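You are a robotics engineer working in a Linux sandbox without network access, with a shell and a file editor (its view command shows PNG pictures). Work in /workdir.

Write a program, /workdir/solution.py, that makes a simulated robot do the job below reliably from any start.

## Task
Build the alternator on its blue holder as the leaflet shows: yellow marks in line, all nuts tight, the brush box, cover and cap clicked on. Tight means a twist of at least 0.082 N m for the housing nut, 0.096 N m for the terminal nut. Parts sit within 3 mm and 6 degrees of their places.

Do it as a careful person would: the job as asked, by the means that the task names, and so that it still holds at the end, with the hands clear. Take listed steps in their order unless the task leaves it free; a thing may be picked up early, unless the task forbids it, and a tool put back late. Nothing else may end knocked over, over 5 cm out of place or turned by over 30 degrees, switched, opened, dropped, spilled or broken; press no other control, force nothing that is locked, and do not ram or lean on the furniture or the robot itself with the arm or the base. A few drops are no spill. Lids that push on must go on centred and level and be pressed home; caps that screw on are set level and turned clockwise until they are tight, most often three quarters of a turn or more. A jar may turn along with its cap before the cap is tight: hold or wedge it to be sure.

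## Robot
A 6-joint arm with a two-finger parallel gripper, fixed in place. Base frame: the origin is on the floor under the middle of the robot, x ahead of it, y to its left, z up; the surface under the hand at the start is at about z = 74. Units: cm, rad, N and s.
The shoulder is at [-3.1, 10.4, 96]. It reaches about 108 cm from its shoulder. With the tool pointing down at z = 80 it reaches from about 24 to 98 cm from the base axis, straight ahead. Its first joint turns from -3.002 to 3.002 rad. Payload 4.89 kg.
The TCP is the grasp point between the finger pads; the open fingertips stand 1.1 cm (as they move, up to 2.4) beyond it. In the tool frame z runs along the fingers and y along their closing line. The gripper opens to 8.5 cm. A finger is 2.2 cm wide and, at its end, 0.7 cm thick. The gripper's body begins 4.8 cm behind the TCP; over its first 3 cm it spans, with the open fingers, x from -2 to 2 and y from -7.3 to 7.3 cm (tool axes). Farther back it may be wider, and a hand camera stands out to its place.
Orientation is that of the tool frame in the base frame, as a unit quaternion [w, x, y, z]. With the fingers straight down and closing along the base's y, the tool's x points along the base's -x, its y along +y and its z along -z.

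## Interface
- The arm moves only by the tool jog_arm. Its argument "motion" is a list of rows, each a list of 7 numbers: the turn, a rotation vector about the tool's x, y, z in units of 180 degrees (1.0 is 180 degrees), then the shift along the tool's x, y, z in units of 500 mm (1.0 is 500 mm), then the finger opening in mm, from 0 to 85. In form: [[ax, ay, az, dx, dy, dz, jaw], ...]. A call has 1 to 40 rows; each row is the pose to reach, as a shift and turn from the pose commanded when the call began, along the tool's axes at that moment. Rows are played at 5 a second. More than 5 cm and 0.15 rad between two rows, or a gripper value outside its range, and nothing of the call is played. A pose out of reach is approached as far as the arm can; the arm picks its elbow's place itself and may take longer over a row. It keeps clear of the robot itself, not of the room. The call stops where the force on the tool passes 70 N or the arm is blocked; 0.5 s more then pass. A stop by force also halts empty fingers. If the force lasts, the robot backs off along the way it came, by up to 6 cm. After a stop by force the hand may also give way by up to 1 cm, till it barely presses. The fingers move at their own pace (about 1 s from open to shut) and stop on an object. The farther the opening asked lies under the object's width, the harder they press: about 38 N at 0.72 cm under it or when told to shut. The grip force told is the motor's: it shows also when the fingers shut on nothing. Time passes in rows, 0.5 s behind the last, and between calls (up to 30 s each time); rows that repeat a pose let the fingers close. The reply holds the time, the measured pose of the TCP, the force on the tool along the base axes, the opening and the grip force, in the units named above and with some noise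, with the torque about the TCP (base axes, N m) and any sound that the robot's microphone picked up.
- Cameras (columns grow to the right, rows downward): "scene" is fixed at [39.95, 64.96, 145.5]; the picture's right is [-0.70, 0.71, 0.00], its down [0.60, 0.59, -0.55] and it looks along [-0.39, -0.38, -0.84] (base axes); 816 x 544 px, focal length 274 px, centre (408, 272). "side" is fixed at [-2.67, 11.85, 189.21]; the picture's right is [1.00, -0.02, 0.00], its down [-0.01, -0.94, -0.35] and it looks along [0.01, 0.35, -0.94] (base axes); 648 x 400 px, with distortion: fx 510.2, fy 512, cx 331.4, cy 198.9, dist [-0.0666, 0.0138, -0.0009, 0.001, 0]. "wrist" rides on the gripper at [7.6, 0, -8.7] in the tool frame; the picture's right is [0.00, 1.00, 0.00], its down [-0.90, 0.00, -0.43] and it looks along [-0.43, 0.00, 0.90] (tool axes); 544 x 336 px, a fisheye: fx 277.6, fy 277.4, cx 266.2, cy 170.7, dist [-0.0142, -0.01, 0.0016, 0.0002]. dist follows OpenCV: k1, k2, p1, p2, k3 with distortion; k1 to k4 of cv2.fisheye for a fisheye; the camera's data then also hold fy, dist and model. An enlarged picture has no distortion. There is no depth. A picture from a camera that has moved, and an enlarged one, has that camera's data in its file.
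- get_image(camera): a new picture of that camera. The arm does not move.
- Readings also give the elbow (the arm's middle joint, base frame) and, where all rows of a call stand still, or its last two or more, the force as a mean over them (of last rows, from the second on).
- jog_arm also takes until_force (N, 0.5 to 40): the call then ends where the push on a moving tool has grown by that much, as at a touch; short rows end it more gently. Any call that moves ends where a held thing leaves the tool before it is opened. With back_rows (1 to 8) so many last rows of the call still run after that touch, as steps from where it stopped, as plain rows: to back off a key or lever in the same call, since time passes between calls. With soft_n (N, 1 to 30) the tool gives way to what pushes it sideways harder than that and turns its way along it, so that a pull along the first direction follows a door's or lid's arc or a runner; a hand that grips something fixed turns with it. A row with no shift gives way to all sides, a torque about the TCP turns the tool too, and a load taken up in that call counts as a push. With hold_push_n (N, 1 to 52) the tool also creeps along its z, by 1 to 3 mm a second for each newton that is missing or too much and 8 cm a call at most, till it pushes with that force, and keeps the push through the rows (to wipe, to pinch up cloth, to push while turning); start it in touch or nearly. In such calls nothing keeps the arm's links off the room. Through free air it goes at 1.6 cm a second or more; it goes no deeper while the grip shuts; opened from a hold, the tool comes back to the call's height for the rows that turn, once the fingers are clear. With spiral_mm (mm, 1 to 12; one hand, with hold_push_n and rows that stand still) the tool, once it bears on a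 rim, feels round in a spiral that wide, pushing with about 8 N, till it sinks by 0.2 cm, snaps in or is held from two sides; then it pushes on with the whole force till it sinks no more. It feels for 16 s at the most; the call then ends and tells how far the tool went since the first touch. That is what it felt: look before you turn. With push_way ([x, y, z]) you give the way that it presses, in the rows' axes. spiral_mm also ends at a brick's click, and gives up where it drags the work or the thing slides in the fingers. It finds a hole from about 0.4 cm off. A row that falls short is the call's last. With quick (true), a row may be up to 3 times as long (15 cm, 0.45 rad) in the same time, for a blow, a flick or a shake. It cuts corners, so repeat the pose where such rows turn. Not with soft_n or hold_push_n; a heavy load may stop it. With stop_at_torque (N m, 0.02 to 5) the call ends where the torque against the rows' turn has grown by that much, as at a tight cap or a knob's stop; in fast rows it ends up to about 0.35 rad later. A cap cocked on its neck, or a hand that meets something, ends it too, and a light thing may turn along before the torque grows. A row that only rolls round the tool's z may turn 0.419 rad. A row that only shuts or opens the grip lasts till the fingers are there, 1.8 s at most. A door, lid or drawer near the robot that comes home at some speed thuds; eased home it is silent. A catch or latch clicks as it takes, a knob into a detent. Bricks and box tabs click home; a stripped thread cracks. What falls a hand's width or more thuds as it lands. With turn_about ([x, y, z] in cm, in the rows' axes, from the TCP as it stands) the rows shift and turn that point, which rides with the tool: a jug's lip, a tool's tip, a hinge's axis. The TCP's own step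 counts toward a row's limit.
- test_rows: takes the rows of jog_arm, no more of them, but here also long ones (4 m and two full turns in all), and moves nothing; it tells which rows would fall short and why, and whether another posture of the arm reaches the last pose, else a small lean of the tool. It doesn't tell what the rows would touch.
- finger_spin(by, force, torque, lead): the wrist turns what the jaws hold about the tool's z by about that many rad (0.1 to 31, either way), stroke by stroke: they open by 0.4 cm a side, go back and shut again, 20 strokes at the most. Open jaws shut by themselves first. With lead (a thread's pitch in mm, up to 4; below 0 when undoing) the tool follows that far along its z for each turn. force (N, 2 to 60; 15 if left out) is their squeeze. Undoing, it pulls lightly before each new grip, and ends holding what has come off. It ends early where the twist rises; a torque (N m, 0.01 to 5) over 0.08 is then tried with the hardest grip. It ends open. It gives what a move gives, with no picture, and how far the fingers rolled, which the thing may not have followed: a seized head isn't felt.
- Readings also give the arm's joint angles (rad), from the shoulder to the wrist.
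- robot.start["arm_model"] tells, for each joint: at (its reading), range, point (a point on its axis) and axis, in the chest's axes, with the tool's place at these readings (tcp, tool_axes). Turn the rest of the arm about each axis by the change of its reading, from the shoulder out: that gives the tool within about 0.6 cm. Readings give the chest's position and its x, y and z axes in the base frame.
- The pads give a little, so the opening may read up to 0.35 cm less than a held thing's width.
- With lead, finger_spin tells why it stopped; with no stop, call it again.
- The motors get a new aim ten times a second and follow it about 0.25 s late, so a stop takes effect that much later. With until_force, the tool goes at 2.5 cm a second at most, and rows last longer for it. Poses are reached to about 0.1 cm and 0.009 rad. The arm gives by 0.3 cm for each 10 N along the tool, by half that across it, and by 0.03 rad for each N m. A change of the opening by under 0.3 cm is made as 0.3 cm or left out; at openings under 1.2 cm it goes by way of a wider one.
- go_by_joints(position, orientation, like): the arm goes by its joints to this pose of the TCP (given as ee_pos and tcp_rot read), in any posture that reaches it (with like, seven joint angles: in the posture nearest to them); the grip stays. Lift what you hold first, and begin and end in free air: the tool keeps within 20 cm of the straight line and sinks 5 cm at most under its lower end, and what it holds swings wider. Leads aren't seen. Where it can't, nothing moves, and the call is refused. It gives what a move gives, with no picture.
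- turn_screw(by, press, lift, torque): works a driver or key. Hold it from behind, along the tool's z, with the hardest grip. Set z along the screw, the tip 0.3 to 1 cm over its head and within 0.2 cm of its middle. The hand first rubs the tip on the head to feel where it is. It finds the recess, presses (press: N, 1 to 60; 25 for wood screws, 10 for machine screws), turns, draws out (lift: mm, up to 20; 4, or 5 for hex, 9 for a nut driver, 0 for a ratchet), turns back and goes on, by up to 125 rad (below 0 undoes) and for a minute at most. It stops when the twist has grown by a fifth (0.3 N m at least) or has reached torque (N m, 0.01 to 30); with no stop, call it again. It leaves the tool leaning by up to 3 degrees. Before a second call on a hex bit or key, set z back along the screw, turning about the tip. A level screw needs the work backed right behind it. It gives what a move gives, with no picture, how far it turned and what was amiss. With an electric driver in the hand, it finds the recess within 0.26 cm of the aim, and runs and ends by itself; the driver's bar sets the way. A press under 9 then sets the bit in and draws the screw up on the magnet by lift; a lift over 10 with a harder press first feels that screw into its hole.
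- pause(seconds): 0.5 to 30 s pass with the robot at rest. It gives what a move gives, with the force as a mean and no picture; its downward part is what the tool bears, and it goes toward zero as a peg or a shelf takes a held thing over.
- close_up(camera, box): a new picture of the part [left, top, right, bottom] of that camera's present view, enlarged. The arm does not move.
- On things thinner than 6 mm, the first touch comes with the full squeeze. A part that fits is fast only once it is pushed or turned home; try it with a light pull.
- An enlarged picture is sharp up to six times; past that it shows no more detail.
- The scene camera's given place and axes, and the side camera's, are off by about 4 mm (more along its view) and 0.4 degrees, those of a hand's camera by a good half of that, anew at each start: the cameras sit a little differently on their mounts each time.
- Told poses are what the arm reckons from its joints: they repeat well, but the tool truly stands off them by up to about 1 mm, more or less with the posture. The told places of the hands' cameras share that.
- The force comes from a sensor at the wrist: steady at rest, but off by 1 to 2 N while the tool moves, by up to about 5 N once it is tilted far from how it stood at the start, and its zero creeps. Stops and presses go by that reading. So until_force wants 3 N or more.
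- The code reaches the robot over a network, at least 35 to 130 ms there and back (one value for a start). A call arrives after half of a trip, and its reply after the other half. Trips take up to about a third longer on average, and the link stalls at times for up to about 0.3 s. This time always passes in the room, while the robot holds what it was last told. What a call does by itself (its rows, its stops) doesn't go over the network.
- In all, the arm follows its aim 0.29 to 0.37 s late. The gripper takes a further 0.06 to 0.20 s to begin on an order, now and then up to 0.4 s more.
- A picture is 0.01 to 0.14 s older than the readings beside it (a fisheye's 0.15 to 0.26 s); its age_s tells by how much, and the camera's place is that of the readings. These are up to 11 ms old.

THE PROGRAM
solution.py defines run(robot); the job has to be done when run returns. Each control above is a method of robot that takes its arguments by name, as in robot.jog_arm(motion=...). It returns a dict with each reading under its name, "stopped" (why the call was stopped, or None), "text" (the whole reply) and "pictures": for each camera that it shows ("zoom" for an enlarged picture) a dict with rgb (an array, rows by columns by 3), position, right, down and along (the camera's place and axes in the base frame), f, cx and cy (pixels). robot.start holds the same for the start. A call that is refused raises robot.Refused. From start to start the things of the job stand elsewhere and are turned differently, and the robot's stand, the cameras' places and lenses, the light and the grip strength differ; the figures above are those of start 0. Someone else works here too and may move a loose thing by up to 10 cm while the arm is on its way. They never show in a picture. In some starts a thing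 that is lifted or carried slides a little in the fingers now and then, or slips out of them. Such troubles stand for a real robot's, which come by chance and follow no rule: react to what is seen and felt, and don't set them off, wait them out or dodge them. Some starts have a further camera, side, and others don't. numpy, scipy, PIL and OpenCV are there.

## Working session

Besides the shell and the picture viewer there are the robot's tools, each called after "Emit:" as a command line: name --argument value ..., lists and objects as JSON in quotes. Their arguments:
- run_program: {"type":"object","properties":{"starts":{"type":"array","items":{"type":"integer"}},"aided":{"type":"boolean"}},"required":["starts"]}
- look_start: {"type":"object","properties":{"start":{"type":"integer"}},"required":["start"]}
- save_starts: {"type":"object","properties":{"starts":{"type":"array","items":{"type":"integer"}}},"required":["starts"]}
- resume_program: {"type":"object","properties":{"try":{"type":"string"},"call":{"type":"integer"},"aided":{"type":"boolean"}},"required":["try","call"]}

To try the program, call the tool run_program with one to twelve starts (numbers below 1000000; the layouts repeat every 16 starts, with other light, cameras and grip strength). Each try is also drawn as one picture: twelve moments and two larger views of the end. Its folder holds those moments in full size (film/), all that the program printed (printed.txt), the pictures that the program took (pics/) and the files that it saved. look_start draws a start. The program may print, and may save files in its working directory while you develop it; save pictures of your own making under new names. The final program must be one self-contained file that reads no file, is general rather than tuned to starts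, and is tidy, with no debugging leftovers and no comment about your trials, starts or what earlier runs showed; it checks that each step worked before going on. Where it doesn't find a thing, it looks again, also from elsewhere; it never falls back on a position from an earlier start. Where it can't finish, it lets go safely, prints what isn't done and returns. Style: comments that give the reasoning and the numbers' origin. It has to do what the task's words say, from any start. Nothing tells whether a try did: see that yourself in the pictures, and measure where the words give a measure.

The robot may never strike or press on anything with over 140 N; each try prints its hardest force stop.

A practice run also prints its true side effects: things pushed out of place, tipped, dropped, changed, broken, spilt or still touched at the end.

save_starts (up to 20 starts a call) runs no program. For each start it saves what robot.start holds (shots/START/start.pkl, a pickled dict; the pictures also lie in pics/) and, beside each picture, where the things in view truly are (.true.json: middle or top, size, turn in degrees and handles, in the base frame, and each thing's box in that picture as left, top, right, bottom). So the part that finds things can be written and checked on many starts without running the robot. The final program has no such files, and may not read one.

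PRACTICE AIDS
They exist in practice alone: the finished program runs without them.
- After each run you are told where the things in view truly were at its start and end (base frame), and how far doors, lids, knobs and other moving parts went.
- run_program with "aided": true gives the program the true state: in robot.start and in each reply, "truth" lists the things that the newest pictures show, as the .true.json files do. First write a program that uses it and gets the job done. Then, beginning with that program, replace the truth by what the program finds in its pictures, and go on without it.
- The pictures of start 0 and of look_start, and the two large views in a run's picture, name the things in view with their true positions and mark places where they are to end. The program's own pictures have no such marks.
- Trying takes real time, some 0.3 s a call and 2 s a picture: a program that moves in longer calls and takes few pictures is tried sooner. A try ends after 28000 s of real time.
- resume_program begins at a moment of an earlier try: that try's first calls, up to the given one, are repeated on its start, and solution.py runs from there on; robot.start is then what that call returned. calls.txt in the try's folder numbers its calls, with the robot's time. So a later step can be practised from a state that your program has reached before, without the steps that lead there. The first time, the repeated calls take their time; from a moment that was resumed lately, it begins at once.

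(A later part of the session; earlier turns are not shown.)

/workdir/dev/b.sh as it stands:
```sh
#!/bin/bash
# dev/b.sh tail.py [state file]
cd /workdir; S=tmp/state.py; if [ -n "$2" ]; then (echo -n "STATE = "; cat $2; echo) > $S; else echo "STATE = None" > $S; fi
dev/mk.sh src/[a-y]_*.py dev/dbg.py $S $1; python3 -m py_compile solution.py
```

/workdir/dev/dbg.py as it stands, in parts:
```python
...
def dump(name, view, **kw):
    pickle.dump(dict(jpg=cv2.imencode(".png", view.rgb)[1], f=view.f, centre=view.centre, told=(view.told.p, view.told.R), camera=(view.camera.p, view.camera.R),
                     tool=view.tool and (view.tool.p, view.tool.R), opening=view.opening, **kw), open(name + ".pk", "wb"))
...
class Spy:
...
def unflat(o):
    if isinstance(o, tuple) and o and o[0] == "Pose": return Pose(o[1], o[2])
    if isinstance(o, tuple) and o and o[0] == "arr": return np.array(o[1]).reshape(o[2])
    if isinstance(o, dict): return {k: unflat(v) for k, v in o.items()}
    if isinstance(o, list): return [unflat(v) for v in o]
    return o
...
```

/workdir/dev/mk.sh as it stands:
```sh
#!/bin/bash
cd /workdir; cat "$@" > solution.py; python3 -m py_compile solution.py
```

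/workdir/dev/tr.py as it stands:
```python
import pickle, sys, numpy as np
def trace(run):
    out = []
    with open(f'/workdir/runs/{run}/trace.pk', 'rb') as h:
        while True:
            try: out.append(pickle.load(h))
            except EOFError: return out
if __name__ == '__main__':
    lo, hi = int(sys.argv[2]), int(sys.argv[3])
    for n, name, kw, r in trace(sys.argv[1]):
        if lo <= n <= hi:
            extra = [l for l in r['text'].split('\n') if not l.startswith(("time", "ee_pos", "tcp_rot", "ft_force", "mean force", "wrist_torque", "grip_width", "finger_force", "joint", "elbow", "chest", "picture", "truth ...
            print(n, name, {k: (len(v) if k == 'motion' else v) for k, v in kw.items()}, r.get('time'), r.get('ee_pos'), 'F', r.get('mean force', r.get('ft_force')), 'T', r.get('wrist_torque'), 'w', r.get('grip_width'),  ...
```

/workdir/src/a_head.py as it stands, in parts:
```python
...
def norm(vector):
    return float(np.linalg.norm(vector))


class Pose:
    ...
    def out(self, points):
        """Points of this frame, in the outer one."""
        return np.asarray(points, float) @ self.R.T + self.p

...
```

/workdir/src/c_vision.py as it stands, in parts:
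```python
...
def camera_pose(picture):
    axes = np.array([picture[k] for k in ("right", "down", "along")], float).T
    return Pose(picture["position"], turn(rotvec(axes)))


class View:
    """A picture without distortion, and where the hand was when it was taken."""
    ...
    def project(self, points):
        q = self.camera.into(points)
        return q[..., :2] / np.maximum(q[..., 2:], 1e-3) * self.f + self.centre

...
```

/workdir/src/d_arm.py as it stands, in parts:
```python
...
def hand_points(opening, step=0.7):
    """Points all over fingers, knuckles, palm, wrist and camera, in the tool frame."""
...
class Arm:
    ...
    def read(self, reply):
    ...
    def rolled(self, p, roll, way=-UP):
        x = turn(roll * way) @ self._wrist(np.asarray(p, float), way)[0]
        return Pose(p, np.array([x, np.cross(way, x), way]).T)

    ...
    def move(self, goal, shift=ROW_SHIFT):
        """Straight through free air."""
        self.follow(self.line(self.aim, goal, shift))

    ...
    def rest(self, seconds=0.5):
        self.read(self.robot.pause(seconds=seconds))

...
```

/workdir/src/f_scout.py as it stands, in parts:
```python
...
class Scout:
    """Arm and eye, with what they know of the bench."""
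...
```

```bash
cd /workdir; cat runs/023_start0/printed.txt | cut -c1-190 | awk '!/stroke (1.0|5.2)/' | head -130; ls runs/023_start0/state*; python3 dev/tr.py 023_start0 662 676 | cut -c1-300
```

```text
[197 340s] look housing nut [25.907 47.227 74.117] 0.044 tilt 0.000 sup 0.95 
[201 347s] gripped housing nut 1.19 [-0.01 -0.24 -0.07] [ 0.013 -0.007  0.073] lean 0.0
[202 347s] grip housing nut [25.899 47.308 74.085] -2.048 tilt 0.000 sup 0.97 d=[0.044 0.068 0.032] r=[-0.    -0.    -0.003]
[207 358s] hand housing nut [ 6.943 61.228 90.202] 2.415 tilt 0.007 sup 0.98 d=[-0.001  0.001 -0.089] r=[ 0.    -0.003 -0.003]
[209 360s] stud stud [ 6.915 61.016 87.467] -0.0 tilt 0.000 sup 0.98 d=[-0.045 -0.067  0.   ] r=[-0. -0. -0.]
[211 363s] lowered depth 0.716 tips 12.954 F [0.3 0.1 0.4] T [ 0.07 -0.01  0.01] w 1.19 stopped in row 6: the force on 
[226 429s]   stroke 1.79 z 11.984 w 1.19 F [ 0.2 -0.2  0.4] T -0.07 stopped in row 6: the torque grew by the 
[234 438s] CONFIRM housing nut [ 4.394  4.316 12.102] off [-0.005  0.05   0.081] tilt 0.008 yaw 0.003 sup [0.77  0.766 0.598 0.451]
[239 443s] look housing nut [15.777 50.98  74.09 ] 0.751 tilt 0.000 sup 0.95 
[243 449s] gripped housing nut 1.19 [-0.63  0.07 -0.11] [0.033 0.03  0.03 ] lean 0.0
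[244 449s] grip housing nut [15.825 50.996 74.07 ] 0.749 tilt 0.000 sup 0.98 d=[ 0.021 -0.047  0.02 ] r=[-0.     0.     0.002]
[249 456s] hand housing nut [-2.165 52.964 90.269] 2.559 tilt 0.005 sup 0.96 d=[-0.005  0.002 -0.205] r=[ 0.     0.002 -0.007]
[251 458s] stud stud [-2.277 52.891 87.467] -0.0 tilt 0.000 sup 0.93 d=[-0.057 -0.025  0.   ] r=[ 0. -0. -0.]
[253 461s] lowered depth 0.652 tips 12.754 F [-0.4 -0.5  0. ] T [ 0.08 -0.06  0.02] w 1.19 stopped in row 6: the force on 
[268 526s]   stroke 0.24 z 12.015 w 1.19 F [-0.6  0.4 -0.8] T 0.01 stopped in row 3: the torque grew by the 
[277 535s] CONFIRM housing nut [-4.833 -3.808 12.041] off [-0.014  0.022  0.024] tilt 0.005 yaw 0.016 sup [0.913 0.913 0.491 0.501]
[283 541s] look housing nut [17.014 33.149 74.155] 0.975 tilt 0.000 sup 0.98 
[287 548s] gripped housing nut 0.41 [-0.13 -0.15 -0.52] [ 0.026 -0.009  0.015] lean 0.0
Trying again: the fingers did not get the housing nut.
[297 558s] look housing nut [17.088 34.582 74.067] 0.15 tilt 0.000 sup 0.00 
Trying again: the housing nut is not where it was.
[306 567s] search housing nut [ 9.165 28.371 74.   ]
[311 574s] look housing nut [ 9.097 28.401 74.135] -0.089 tilt 0.000 sup 1.00 
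[316 582s] gripped housing nut 1.19 [ 0.83  0.25 -0.43] [0.001 0.027 0.006] lean 0.2
[317 582s] grip housing nut [ 9.047 28.359 74.128] -0.087 tilt 0.001 sup 0.96 d=[0.044 0.046 0.016] r=[ 0.     0.001 -0.001]
[322 586s] hand housing nut [ 5.568 43.808 77.09 ] 0.028 tilt 0.006 sup 0.93 d=[0. 0. 0.] r=[0. 0. 0.]
[324 590s] set down housing nut [ 5.545 43.769 74.067] 0.052
[331 596s] look housing nut [ 5.6   43.835 74.091] 0.022 tilt 0.000 sup 0.95 
[335 602s] gripped housing nut 1.19 [-0.09 -0.06  0.12] [ 0.02   0.045 -0.021] lean 0.0
[336 602s] grip housing nut [ 5.62  43.793 74.066] 0.024 tilt 0.001 sup 0.99 d=[ 0.042 -0.019  0.025] r=[ 0.001  0.    -0.002]
[341 610s] hand housing nut [-1.716 61.168 90.012] 2.558 tilt 0.004 sup 0.95 d=[0. 0. 0.] r=[0. 0. 0.]
[343 612s] stud stud [-1.75  60.977 87.467] -0.0 tilt 0.000 sup 0.87 d=[-0.006 -0.09   0.   ] r=[ 0. -0. -0.]
[345 615s] lowered depth 0.676 tips 12.954 F [-0.2 -0.3  0.3] T [ 0.05 -0.02  0.01] w 1.19 stopped in row 6: the force on 
[346 619s]   stroke 5.30 z 12.590 w 1.19 F [1.  1.7 3.6] T 0.02  
[368 686s] CONFIRM housing nut [-4.329  4.318 12.012] off [-0.063  0.064  0.009] tilt 0.007 yaw -0.004 sup [0.851 0.847 0.664 0.426]
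[372 694s] look housing nut [35.364 74.166 74.15 ] 0.264 tilt 0.000 sup 0.97 
[375 700s] gripped housing nut 1.19 [-0.31  0.1  -0.26] [-0.014  0.034 -0.049] lean 0.0
[376 700s] grip housing nut [35.385 74.123 74.115] 0.263 tilt 0.000 sup 1.00 d=[ 0.047 -0.009  0.034] r=[ 0.    -0.     0.001]
[380 707s] hand housing nut [ 7.494 52.889 90.095] 1.077 tilt 0.001 sup 1.00 d=[0. 0. 0.] r=[0. 0. 0.]
[382 708s] stud stud [ 7.37  52.898 87.467] 0.0 tilt 0.000 sup 0.78 d=[-0.097 -0.036  0.   ] r=[-0.  0.  0.]
[384 712s] lowered depth 0.668 tips 12.924 F [ 0.2 -0.3  0.1] T [-0.05  0.    0.02] w 1.19 stopped in row 6: the force on 
[457 877s]   stroke 0.33 z 12.013 w 1.19 F [-0.2  0.1 -0.8] T -0.16 stopped in row 3: the torque grew by the 
[467 889s] CONFIRM housing nut [ 4.855 -3.825 12.047] off [0.026 0.029 0.009] tilt 0.004 yaw -0.008 sup [0.889 0.902 0.608 0.441]
[474 900s]   stroke 0.27 z 12.055 w 1.33 F [ 0.2  0.3 -0.2] T 0.25  
[476 902s] tight housing nut 0.013 0.107
[484 914s]   stroke 0.30 z 12.014 w 1.19 F [-0.4  0.2 -0.6] T 0.03  
[485 915s]   stroke 0.25 z 12.015 w 1.19 F [ 0.2  0.5 -0.3] T 0.08  
[486 916s]   stroke 0.16 z 12.017 w 1.19 F [ 0.4  0.1 -0.2] T 0.08  
[487 917s]   stroke 0.15 z 12.017 w 1.19 F [-0.1  0.3 -0.2] T 0.12  
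[488 918s]   stroke 0.08 z 12.018 w 1.19 F [-0.3  0.3 -0.3] T 0.16  
[491 921s]   stroke 0.06 z 12.019 w 1.25 F [ 0.2  0.1 -0.1] T 0.16  
[494 924s]   stroke 0.05 z 12.019 w 1.25 F [ 0.  -0.1 -0.4] T 0.19  
[497 927s]   stroke 0.06 z 12.019 w 1.25 F [ 0.3  0.3 -0.5] T 0.21  
[500 930s]   stroke 0.06 z 12.019 w 1.25 F [ 0.   0.1 -0.3] T 0.21  
[503 933s]   stroke 0.06 z 12.019 w 1.25 F [-0.2  0.7 -0.4] T 0.24  
[505 935s] tight housing nut 0.007 0.093
[513 948s]   stroke 0.33 z 12.013 w 1.25 F [-3.1  2.2 -0.7] T 0.2  
[516 952s]   stroke 0.05 z 12.019 w 1.25 F [-0.1  0.3 -0.7] T 0.19  
[519 954s]   stroke 0.06 z 12.019 w 1.25 F [ 0.5  0.1 -0.5] T 0.24  
[522 958s]   stroke 0.05 z 12.019 w 1.25 F [ 0.1  0.  -0.5] T 0.24  
[525 961s]   stroke 0.05 z 12.019 w 1.25 F [ 0.2 -0.6 -0.6] T 0.27  
[528 964s]   stroke 0.06 z 12.019 w 1.28 F [ 0.   0.7 -0.6] T 0.27  
[530 966s] tight housing nut 0.03 0.07
[538 980s]   stroke 0.32 z 12.014 w 1.28 F [ 1.1  1.3 -0.4] T 0.24  
[540 982s] tight housing nut 0.003 0.107
Done: housing nut.
[548 992s] look regulator [15.611 44.201 74.077] 0.847 tilt 0.000 sup 0.95 
[552 999s] gripped regulator 1.39 [-0.12  0.25 -0.69] [ 0.019 -0.081  0.015] lean 0.0
[553 999s] grip regulator [15.606 44.152 74.046] 0.842 tilt 0.001 sup 0.88 d=[ 0.04  -0.028  0.031] r=[-0.     0.001  0.006]
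[558 1005s] hand regulator [ 2.611 53.048 88.876] 0.002 tilt 0.002 sup 0.88 d=[0. 0. 0.] r=[0. 0. 0.]
[560 1008s] lowered depth 0.039 tips 12.385 F [ 0.1 -0.2  0.2] T [0.06 0.04 0.02] w 1.39 stopped in row 8: the force on 
[568 1018s] CONFIRM regulator [ 0.04  -3.598 12.068] off [-0.043  0.056  0.031] tilt 0.006 yaw 0.001 sup [0.826 0.525 0.527 0.469]
Done: regulator.
[572 1023s] look rectifier [27.413 56.006 74.035] -2.589 tilt 0.000 sup 0.92 
[575 1030s] gripped rectifier 1.68 [-0.35  0.71 -0.67] [0.036 0.045 0.042] lean 0.0
[576 1030s] grip rectifier [27.471 56.06  74.038] -2.602 tilt 0.002 sup 0.86 d=[-0.025  0.075 -0.002] r=[0.    0.002 0.012]
[580 1039s] hand rectifier [ 2.76  56.776 95.372] 0.003 tilt 0.002 sup 0.83 d=[0. 0. 0.] r=[0. 0. 0.]
[582 1041s] stud stud [ 5.921 55.348 92.537] 0.0 tilt 0.000 sup 0.93 d=[-0.043 -0.027  0.   ] r=[-0.  0.  0.]
[584 1048s] lowered depth 0.056 tips 13.261 F [0.2 0.4 0.4] T [-0.06  0.02  0.03] w 1.68 stopped in row 25: the force o 
[592 1057s] CONFIRM rectifier [-0.001  0.012 12.06 ] off [-0.045  0.053  0.03 ] tilt 0.004 yaw 0.002 sup [0.771 0.775 0.543 0.318]
Done: rectifier.
[596 1064s] look brush box [38.373 60.988 74.027] -2.5 tilt 0.000 sup 0.92 
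[599 1072s] gripped brush box 3.68 [ 0.03  0.41 -0.51] [-0.049 -0.037  0.024] lean 0.0
[600 1072s] grip brush box [38.367 61.012 74.019] -2.49 tilt 0.003 sup 0.93 d=[-0.01   0.023  0.008] r=[ 0.    -0.003 -0.01 ]
[604 1080s] hand brush box [ 2.687 56.731 90.809] 0.003 tilt 0.004 sup 0.87 d=[0. 0. 0.] r=[0. 0. 0.]
[606 1085s] lowered depth 0.162 tips 14.261 F [-0.3  0.1  0.1] T [-0.02 -0.01  0.  ] w 3.68 stopped in row 11: the force o 
[607 1087s] SOUND heard: snap
[607 1087s] pressed depth 0.052 tips 14.151 F [-1.86 -5.19 17.42] T [-0.12  0.    0.01] w 3.68  snap
[616 1096s] CONFIRM brush box [ 0.016 -0.018 13.113] off [-0.069 -0.006  0.013] tilt 0.013 yaw -0.008 sup [0.94  0.937 0.485 0.509]
Done: brush box.
[620 1104s] look cover [32.406 83.116 74.083] 2.986 tilt 0.000 sup 0.93 
[623 1111s] gripped cover 3.36 [ 0.17 -0.09 -0.09] [0.014 0.014 0.001] lean 0.0
[624 1111s] grip cover [32.42  83.145 74.095] 2.984 tilt 0.001 sup 0.89 d=[-0.003 -0.032 -0.012] r=[ 0.    -0.001  0.002]
Trying again: there is no way for the arm.
[629 1118s] hand cover [38.521 70.898 77.015] 2.862 tilt 0.005 sup 0.88 d=[0. 0. 0.] r=[0. 0. 0.]
[631 1122s] set down cover [38.459 70.874 74.067] 0.038
[636 1128s] look cover [38.48  70.898 74.079] 2.862 tilt 0.000 sup 0.95 
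[639 1136s] gripped cover 3.36 [ 0.12  0.35 -0.51] [-0.02   0.012 -0.005] lean 0.0
[640 1136s] grip cover [38.511 70.911 74.079] 2.86 tilt 0.002 sup 0.86 d=[ 0.016 -0.029 -0.   ] r=[ 0.    -0.002  0.002]
[644 1145s] hand cover [ 2.584 56.901 91.304] 0.004 tilt 0.012 sup 0.88 d=[0. 0. 0.] r=[0. 0. 0.]
[646 1150s] lowered depth 0.157 tips 15.757 F [0.  0.3 0. ] T [ 0.02 -0.02  0.01] w 3.36 stopped in row 16: the force o 
[647 1153s] pressed depth 0.127 tips 15.727 F [-0.58 -3.36 17.58] T [-0.21  0.01  0.01] w 3.36  
[653 1163s] SOUND heard: snap
[653 1163s] pushed  tips 16.680 F [-0.92 -5.79 28.05] T [-0.16  0.03 -0.01] w 0.0  snap
[653 1163s]    over seat 0.25 snap
[661 1172s] CONFIRM cover [ 0.072  0.008 12.061] off [-0.015  0.023  0.031] tilt 0.002 yaw 0.002 sup [0.916 0.917 0.914 0.224]
Done: cover.
[665 1183s] look bush [12.715 58.745 74.086] 0.0 tilt 0.000 sup 1.00 
Trying again: the fingers touched something at the bush.
[674 1198s] look bush [12.707 58.765 74.091] -0.0 tilt 0.000 sup 0.99 
Trying again: the fingers touched something at the bush.
[683 1213s] look bush [12.706 58.751 74.094] 0.0 tilt 0.000 sup 0.99 
Trying again: the fingers touched something at the bush.
[692 1228s] look bush [12.707 58.77  74.087] 0.0 tilt 0.000 sup 0.99 
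Trying again: the fingers touched something at the bush.
[701 1243s] look bush [12.686 58.757 74.093] 0.0 tilt 0.000 sup 0.99 
Trying again: the fingers touched something at the bush.
[710 1258s] look bush [12.711 58.728 74.089] -0.0 tilt 0.000 sup 0.99 
Trying again: the fingers touched something at the bush.
Traceback (most recent call last):
  File "solution.py", line 1980, in run
    w.assemble(list(SEATS)[7:])
    ~~~~~~~~~~^^^^^^^^^^^^^^^^^
  File "solution.py", line 1867, in assemble
    self.persist(part, functools.partial(step, part))
    ~~~~~~~~~~~~^^^^^^^^^^^^^^^^^^^^^^^^^^^^^^^^^^^^^
runs/023_start0/state_0235_housingnut.txt
runs/023_start0/state_0278_housingnut.txt
runs/023_start0/state_0369_housingnut.txt
runs/023_start0/state_0468_housingnut.txt
runs/023_start0/state_0543_housingnut.txt
runs/023_start0/state_0569_regulator.txt
runs/023_start0/state_0593_rectifier.txt
runs/023_start0/state_0617_brushbox.txt
runs/023_start0/state_0662_cover.txt
662 pause {'seconds': 0.5} 1173.6 [7.18, 54.87, 101.83] F [-0.32, 0.33, -1.26] T [-0.06, -0.01, -0.01] w 8.53 j7 1.677 
663 jog_arm {'motion': 37} 1181.8 [7.78, 55.87, 93.62] F [0.11, -0.21, -0.91] T [0.05, 0.01, 0.01] w 8.53 j7 -2.368 
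664 pause {'seconds': 0.5} 1182.9 [7.78, 55.87, 93.63] F [0.15, -0.21, -0.81] T [0.05, 0.02, 0.01] w 8.53 j7 -2.367 
665 close_up {'camera': 'wrist', 'box': [220, 21, 311, 112]} None None F None T None w None j7 0 
666 jog_arm {'motion': 6} 1184.9 [12.75, 58.78, 88.68] F [-0.4, 0.3, -0.8] T [-0.05, -0.08, 0.01] w 3.31 j7 -2.436 
667 jog_arm {'motion': 24, 'until_force': 6.0} 1189.3 [12.69, 58.83, 81.26] F [0.4, 0.1, -0.4] T [-0.01, 0.06, -0.01] w 3.31 j7 -2.436 stopped in row 19: the force on the tool changed by as much as was asked; the commanded pose now lies on the row's line, as far along as the tool got
668 jog_arm {'motion': 8} 1191.6 [12.72, 58.73, 88.68] F [0.1, 0.2, -1.1] T [-0.03, 0.01, -0.02] w 3.31 j7 -2.436 
669 pause {'seconds': 1.0} 1193.2 [12.72, 58.74, 88.67] F [0.11, 0.32, -1.2] T [-0.03, 0.01, -0.02] w 3.31 j7 -2.436 
670 jog_arm {'motion': 2} 1194.2 [12.72, 58.74, 88.67] F [0.09, 0.33, -1.2] T [-0.04, -0.01, -0.02] w 3.31 j7 -2.436 
671 jog_arm {'motion': 1} 1195.1 [12.71, 58.74, 90.16] F [0.2, -0.1, -1.3] T [0.0, 0.01, -0.03] w 3.31 j7 -2.436 
672 jog_arm {'motion': 5} 1196.8 [7.74, 55.87, 93.77] F [0.0, 0.1, -1.0] T [-0.01, -0.01, 0.0] w 8.47 j7 -2.365 
673 pause {'seconds': 0.5} 1197.9 [7.74, 55.88, 93.77] F [0.1, 0.27, -1.03] T [-0.04, 0.01, 0.0] w 8.47 j7 -2.365 
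674 close_up {'camera': 'wrist', 'box': [219, 21, 310, 111]} None None F None T None w None j7 0 
675 jog_arm {'motion': 6} 1200.0 [12.71, 58.79, 88.68] F [0.0, 0.1, -0.5] T [-0.01, 0.0, -0.02] w 3.31 j7 -2.435 
676 jog_arm {'motion': 24, 'until_force': 6.0} 1204.3 [12.7, 58.72, 81.25] F [0.8, -0.1, 0.0] T [-0.01, 0.12, 0.0] w 3.31 j7 -2.436 stopped in row 19: the force on the tool changed by as much as was asked; the commanded pose now lies on the row's line, as far along as the tool got
```

```bash
cd /workdir; ls runs/023_start0/film; cat runs/023_start0/calls.txt | sed -n '660,670p' | cut -c1-200
```

```text
00_331s.png
01_376s.png
02_445s.png
03_497s.png
04_553s.png
05_615s.png
06_721s.png
07_803s.png
08_895s.png
09_995s.png
10_1163s.png
11_1271s.png
660 1172.4 s pause
661 1172.5 s close_up
662 1173.6 s pause
663 1181.8 s jog_arm
664 1182.9 s pause
665 1183.0 s close_up
666 1184.9 s jog_arm
667 1189.3 s jog_arm
668 1191.6 s jog_arm
669 1193.2 s pause
670 1194.2 s jog_arm
```

View /workdir/runs/023_start0/film.png

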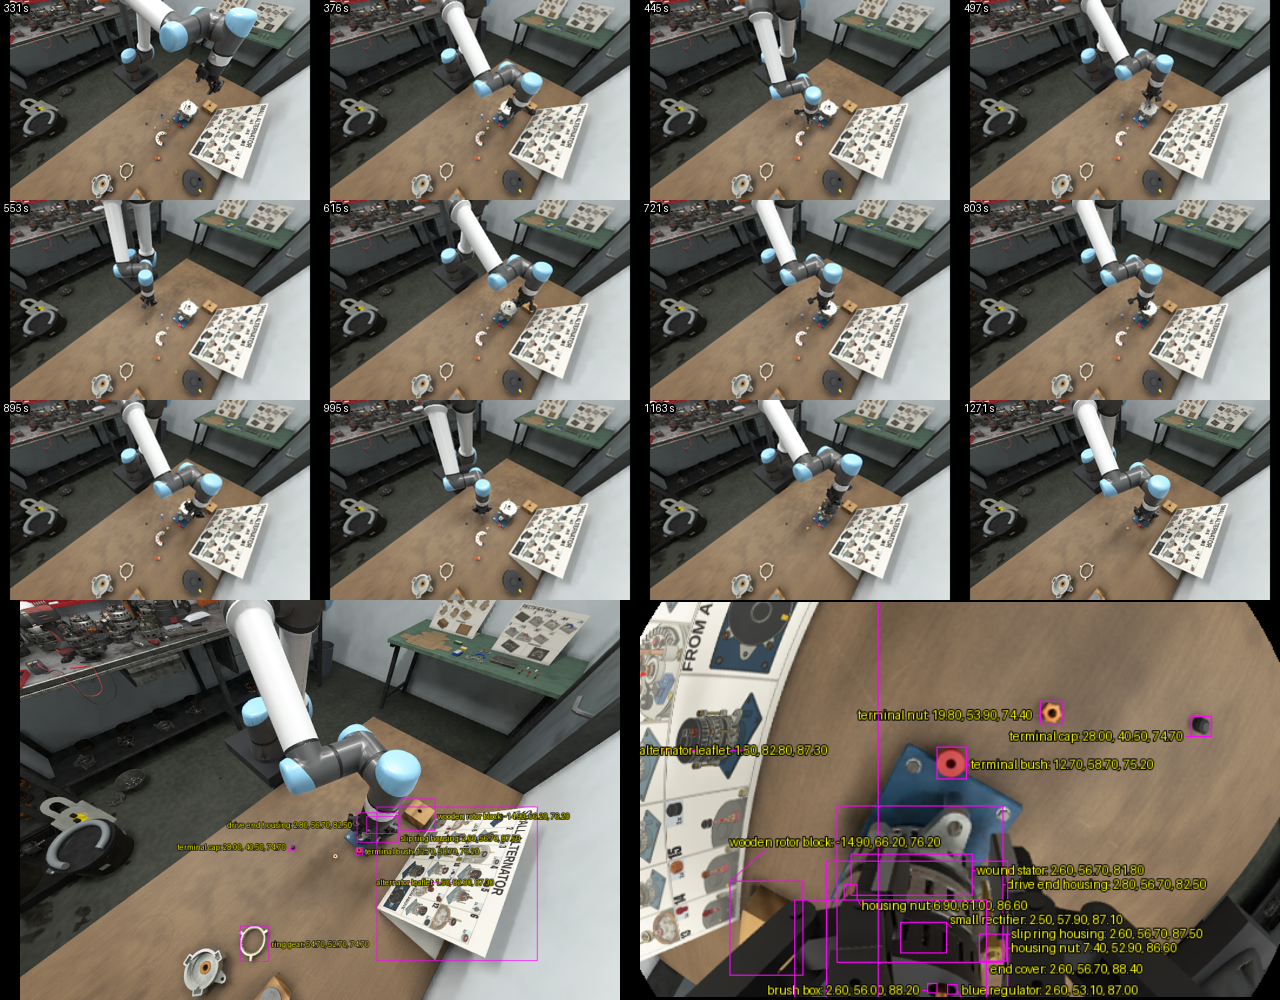

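```bash
cd /workdir; cat > dev/r2.py <<'E'
def run(robot):
    robot = Spy(robot); w = Scout(robot); a = w.arm
    pic = robot.start["pictures"]["scene"]; cam = camera_pose(pic); print(cam.p, cam.R)
    way = np.array([-0.6, -0.59, 0.55]) * -1          # along the picture's down
    way /= norm(way)
    p = cam.p + 42 * cam.R[:, 2] + 10 * way
    for k, roll in enumerate((0.0, 0.78, 1.57, 2.36, -0.78)):
        goal = a.rolled(p, roll, way); a.jaw = 3.3
        a.move(goal); a.rest(1.0)
        v = View(pic); u = v.project(a.tool.out([0, 0, -10]))
        z = robot.close_up(camera="scene", box=[int(u[0] - 120), int(u[1] - 120), int(u[0] + 120), int(u[1] + 120)])["pictures"]["zoom"]
        v = View(z); im = v.rgb.copy(); cv2.imwrite(f"h{k}raw.png", im[..., ::-1])
        for q in v.project(a.tool.out(hand_points(3.3))): cv2.circle(im, (int(q[0]), int(q[1])), 1, (0, 255, 0), -1)
        cv2.imwrite(f"h{k}.png", im[..., ::-1]); dump(f"h{k}", v, hand=(a.tool.p, a.tool.R))
E
dev/b.sh dev/r2.py
```

```text
(no output)
```

Emit:
run_program --starts '[0]' --aided true

```text
start 0: the program ran to its end; ended at 22 s after 15 calls; force stops 0; side effects: none; picture: runs/024_start0/film.png
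truly, at the start (base frame, cm): drive end housing middle [1.6, 38.5, 78.9], turned 67.0 degrees; large bearing middle [8.3, 68.2, 74.5], turned 77.0 degrees; wound stator middle [-17.7, 52.4, 76.2], turned 0.0 degrees; small rotor middle [-31.0, 52.9, 80.9], turned -44.0 degrees; small bearing middle [33.8, 35.9, 74.4], turned 52.0 degrees; bearing sleeve middle [-11.9, 36.3, 74.5], turned 49.0 degrees; slip ring housing middle [-37.2, 73.3, 79.0], turned -137.0 degrees; small rectifier middle [28.1, 54.9, 75.0], turned -149.0 degrees; blue regulator middle [15.6, 44.1, 75.0], turned 48.0 degrees; terminal bush middle [12.7, 58.7, 75.2], turned -32.0 degrees; housing nut middle [17.0, 33.1, 74.5], turned 56.0 degrees; housing nut middle [15.8, 50.9, 74.5], turned 43.0 degrees; housing nut middle [35.4, 74.1, 74.5], turned -45.0 degrees; housing nut middle [25.9, 47.2, 74.5], turned -178.0 degrees; brush box middle [37.9, 61.5, 75.0], turned -144.0 degrees; end cover middle [32.4, 83.1, 76.3], turned 171.0 degrees
truly, at the end (base frame, cm): drive end housing middle [1.6, 38.5, 78.9], turned 67.0 degrees; large bearing middle [8.3, 68.2, 74.5], turned 77.0 degrees; wound stator middle [-17.7, 52.4, 76.2], turned 0.0 degrees; small rotor middle [-31.0, 52.9, 80.9], turned -44.0 degrees; small bearing middle [33.8, 35.9, 74.4], turned 52.0 degrees; bearing sleeve middle [-11.9, 36.3, 74.5], turned 49.0 degrees; slip ring housing middle [-37.2, 73.3, 79.0], turned -137.0 degrees; small rectifier middle [28.1, 54.9, 75.0], turned -149.0 degrees; blue regulator middle [15.6, 44.1, 75.0], turned 48.0 degrees; terminal bush middle [12.7, 58.7, 75.2], turned -32.0 degrees; housing nut middle [17.0, 33.1, 74.5], turned 56.0 degrees; housing nut middle [15.8, 50.9, 74.5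], turned 43.0 degrees; housing nut middle [35.4, 74.1, 74.5], turned -45.0 degrees; housing nut middle [25.9, 47.2, 74.5], turned -178.0 degrees; brush box middle [37.9, 61.5, 75.0], turned -144.0 degrees; end cover middle [32.4, 83.1, 76.3], turned 171.0 degrees
[ 39.95  64.96 145.5 ] [[-0.702  0.596 -0.389]
 [ 0.712  0.588 -0.383]
 [-0.    -0.546 -0.838]]
```

```bash
cd /workdir; python3 - <<'E'
import cv2, numpy as np
ims=[[cv2.resize(cv2.imread(f'runs/024_start0/h{k}{s}.png'),(500,500),interpolation=cv2.INTER_AREA) for k in (0,1,2)] for s in ('raw','')]
cv2.imwrite('tmp/s.png',np.vstack([np.hstack(r) for r in ims]))
E
```

```text
(no output)
```

View /workdir/tmp/s.png

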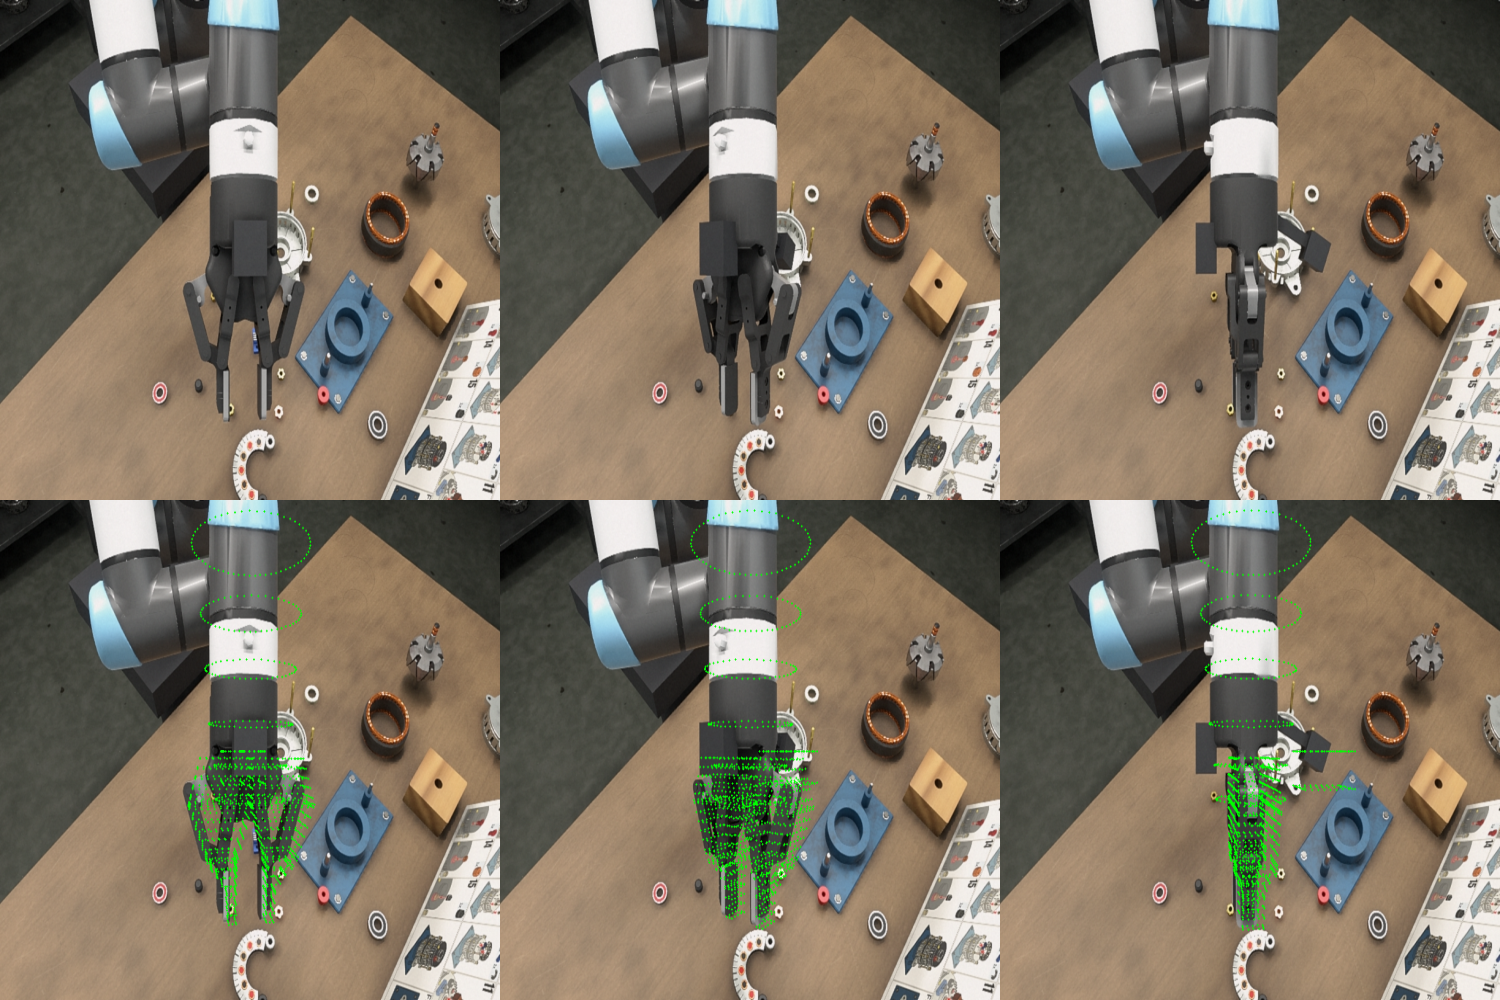

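```bash
cd /workdir; python3 dev/tr.py 023_start0 620 630 | cut -c1-260; cat > tmp/t11.py <<'E'
import sys; sys.path.insert(0,'/workdir')
import glob, pickle
src=''.join(open(f).read() for f in sorted(glob.glob('src/[a-y]_*.py')))+open('dev/dbg.py').read()
exec(src)
S=eval(open('runs/023_start0/state_0617_brushbox.txt').read())
S=unflat(S); print(S['w']['others'].shape, S['w']['others'][:,3].max(), S['w']['others'][:, :2].min(0), S['w']['others'][:, :2].max(0)); print(S['w']['others'][:12])
E
python3 tmp/t11.py; cat tmp/t10.py
```

```text
620 close_up {'camera': 'wrist', 'box': [177, 45, 352, 221]} None None F None T None w None j7 0 
621 jog_arm {'motion': 4} 1106.5 [32.5, 83.08, 83.43] F [0.7, -0.2, -1.1] T [0.04, 0.08, 0.0] w 4.64 j7 -1.492 
622 jog_arm {'motion': 8, 'until_force': 6.0} 1108.8 [32.42, 83.12, 79.94] F [0.3, 0.1, -0.1] T [-0.02, 0.05, 0.01] w 4.64 j7 -1.491 
623 jog_arm {'motion': 2} 1111.0 [32.42, 83.13, 79.97] F [0.17, -0.09, -0.09] T [-0.01, 0.02, 0.01] w 3.36 j7 -1.491 
624 close_up {'camera': 'wrist', 'box': [152, 87, 381, 316]} None None F None T None w None j7 0 
625 jog_arm {'motion': 5} 1112.8 [32.4, 83.1, 83.5] F [-0.2, 0.0, -1.6] T [0.0, -0.03, -0.01] w 3.36 j7 -1.492 
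626 pause {'seconds': 1.0} 1114.5 [32.4, 83.11, 83.49] F [-0.26, 0.0, -1.57] T [0.02, -0.01, -0.02] w 3.36 j7 -1.492 
627 jog_arm {'motion': 8} 1116.8 [38.47, 70.9, 82.89] F [0.05, -0.29, -1.48] T [-0.01, 0.0, -0.01] w 3.36 j7 -1.506 
628 pause {'seconds': 0.5} 1117.8 [38.47, 70.9, 82.89] F [-0.14, 0.21, -1.4] T [-0.02, -0.02, 0.0] w 3.36 j7 -1.506 
629 close_up {'camera': 'wrist', 'box': [145, 81, 387, 323]} None None F None T None w None j7 0 
630 jog_arm {'motion': 2} 1119.0 [38.44, 70.89, 81.5] F [-0.7, -0.4, -1.5] T [0.06, -0.1, -0.01] w 3.36 j7 -1.506 
(155, 4) 99.95 [-18.5  65.7] [23.5  87.25]
[[-18.5   75.25   1.5   79.19]
 [-18.5   77.25   1.5   82.65]
 [-18.5   79.25   1.5   86.11]
 [-18.5   81.25   1.5   89.57]
 [-18.5   83.25   1.5   93.03]
 [-18.5   85.25   1.5   96.49]
 [-18.5   87.25   1.5   99.95]
 [-16.5   75.25   1.5   79.19]
 [-16.5   77.25   1.5   82.65]
 [-16.5   79.25   1.5   86.11]
 [-16.5   81.25   1.5   89.57]
 [-16.5   83.25   1.5   93.03]]
exec(open('/workdir/dev/off.py').read())
def say(*a): pass
class FakeArm(Arm):
    def __init__(s): s.shoulder=np.array([6.,0,96]); s.jaw=s.opening=8.5
def world(tag):
    Hp,HR,parts,others=pickle.load(open(f'/workdir/tmp/lay{tag}.pk','rb'))
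    w=Builder.__new__(Builder); w.arm=FakeArm(); w.holder=Part('holder',Pose(Hp,HR)); w.holder.built=True; w.held=None; w.bench=74.; w.others=others
    w.parts=[Part(n,Pose(p,R)) for n,p,R in parts]; w.stack=w.holder.pose; w.arm.tool=w.arm.aim=w.arm.rolled(Hp+20*UP,0.)
    spots = w.stack.out([(x, y, 0) for x in range(-45, 46, 3) for y in range(-28, 31, 3)]); w.spots = spots[[24 < w.arm.polar(spot)[0] < 104 for spot in spots]]
    return w
if __name__=='__main__':
  for tag in [0,1,2,3]+[k for k in range(20,32) if k!=24]:
    w=world(tag); out=[]; t0=time.time()
    def info(part):
        c=w.choices(part)
        if not c: return 'NONE'
        c=c[0]; return f"lean {c.lean} grip {GRIPS[part.name].index(c.grip)} room {gap(c.hand.out(hand_points(c.wide)),w.columns(but=part)):.1f} back {norm(w.drawn_back(c.hand.raised(1.5),c.wide).p-c.hand.p):.0f}"
    def shift(part,seats):
        out.append(f"EARLY {part.name} {w.stack.into(part.pose.p)[:2].round()} {info(part)}")
        w.held=part; w.in_hand=w.arm.tool.inverse()@part.pose; p=next(w.free_places(part)); w.held=None; part.pose=p; out[-1]+=f" -> {w.stack.into(p.p)[:2].round()}"
    w.shift=shift; w.make_room()
    for n in SEATS:
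        for k in range(4 if n=='housing nut' else 1):
            part=w.part(n); seats=w.seats(n,STUDS[k] if n=='housing nut' else None)
            if not w.choices(part,seats): out.append(f"LATE {n} r={w.arm.polar(part.pose.p)[0]:.0f} {w.stack.into(part.pose.p)[:2].round()} {info(part)}")
            part.pose,part.built=seats[0],True
    print(tag,round(time.time()-t0),'s'); [print('    ',o) for o in out]
```

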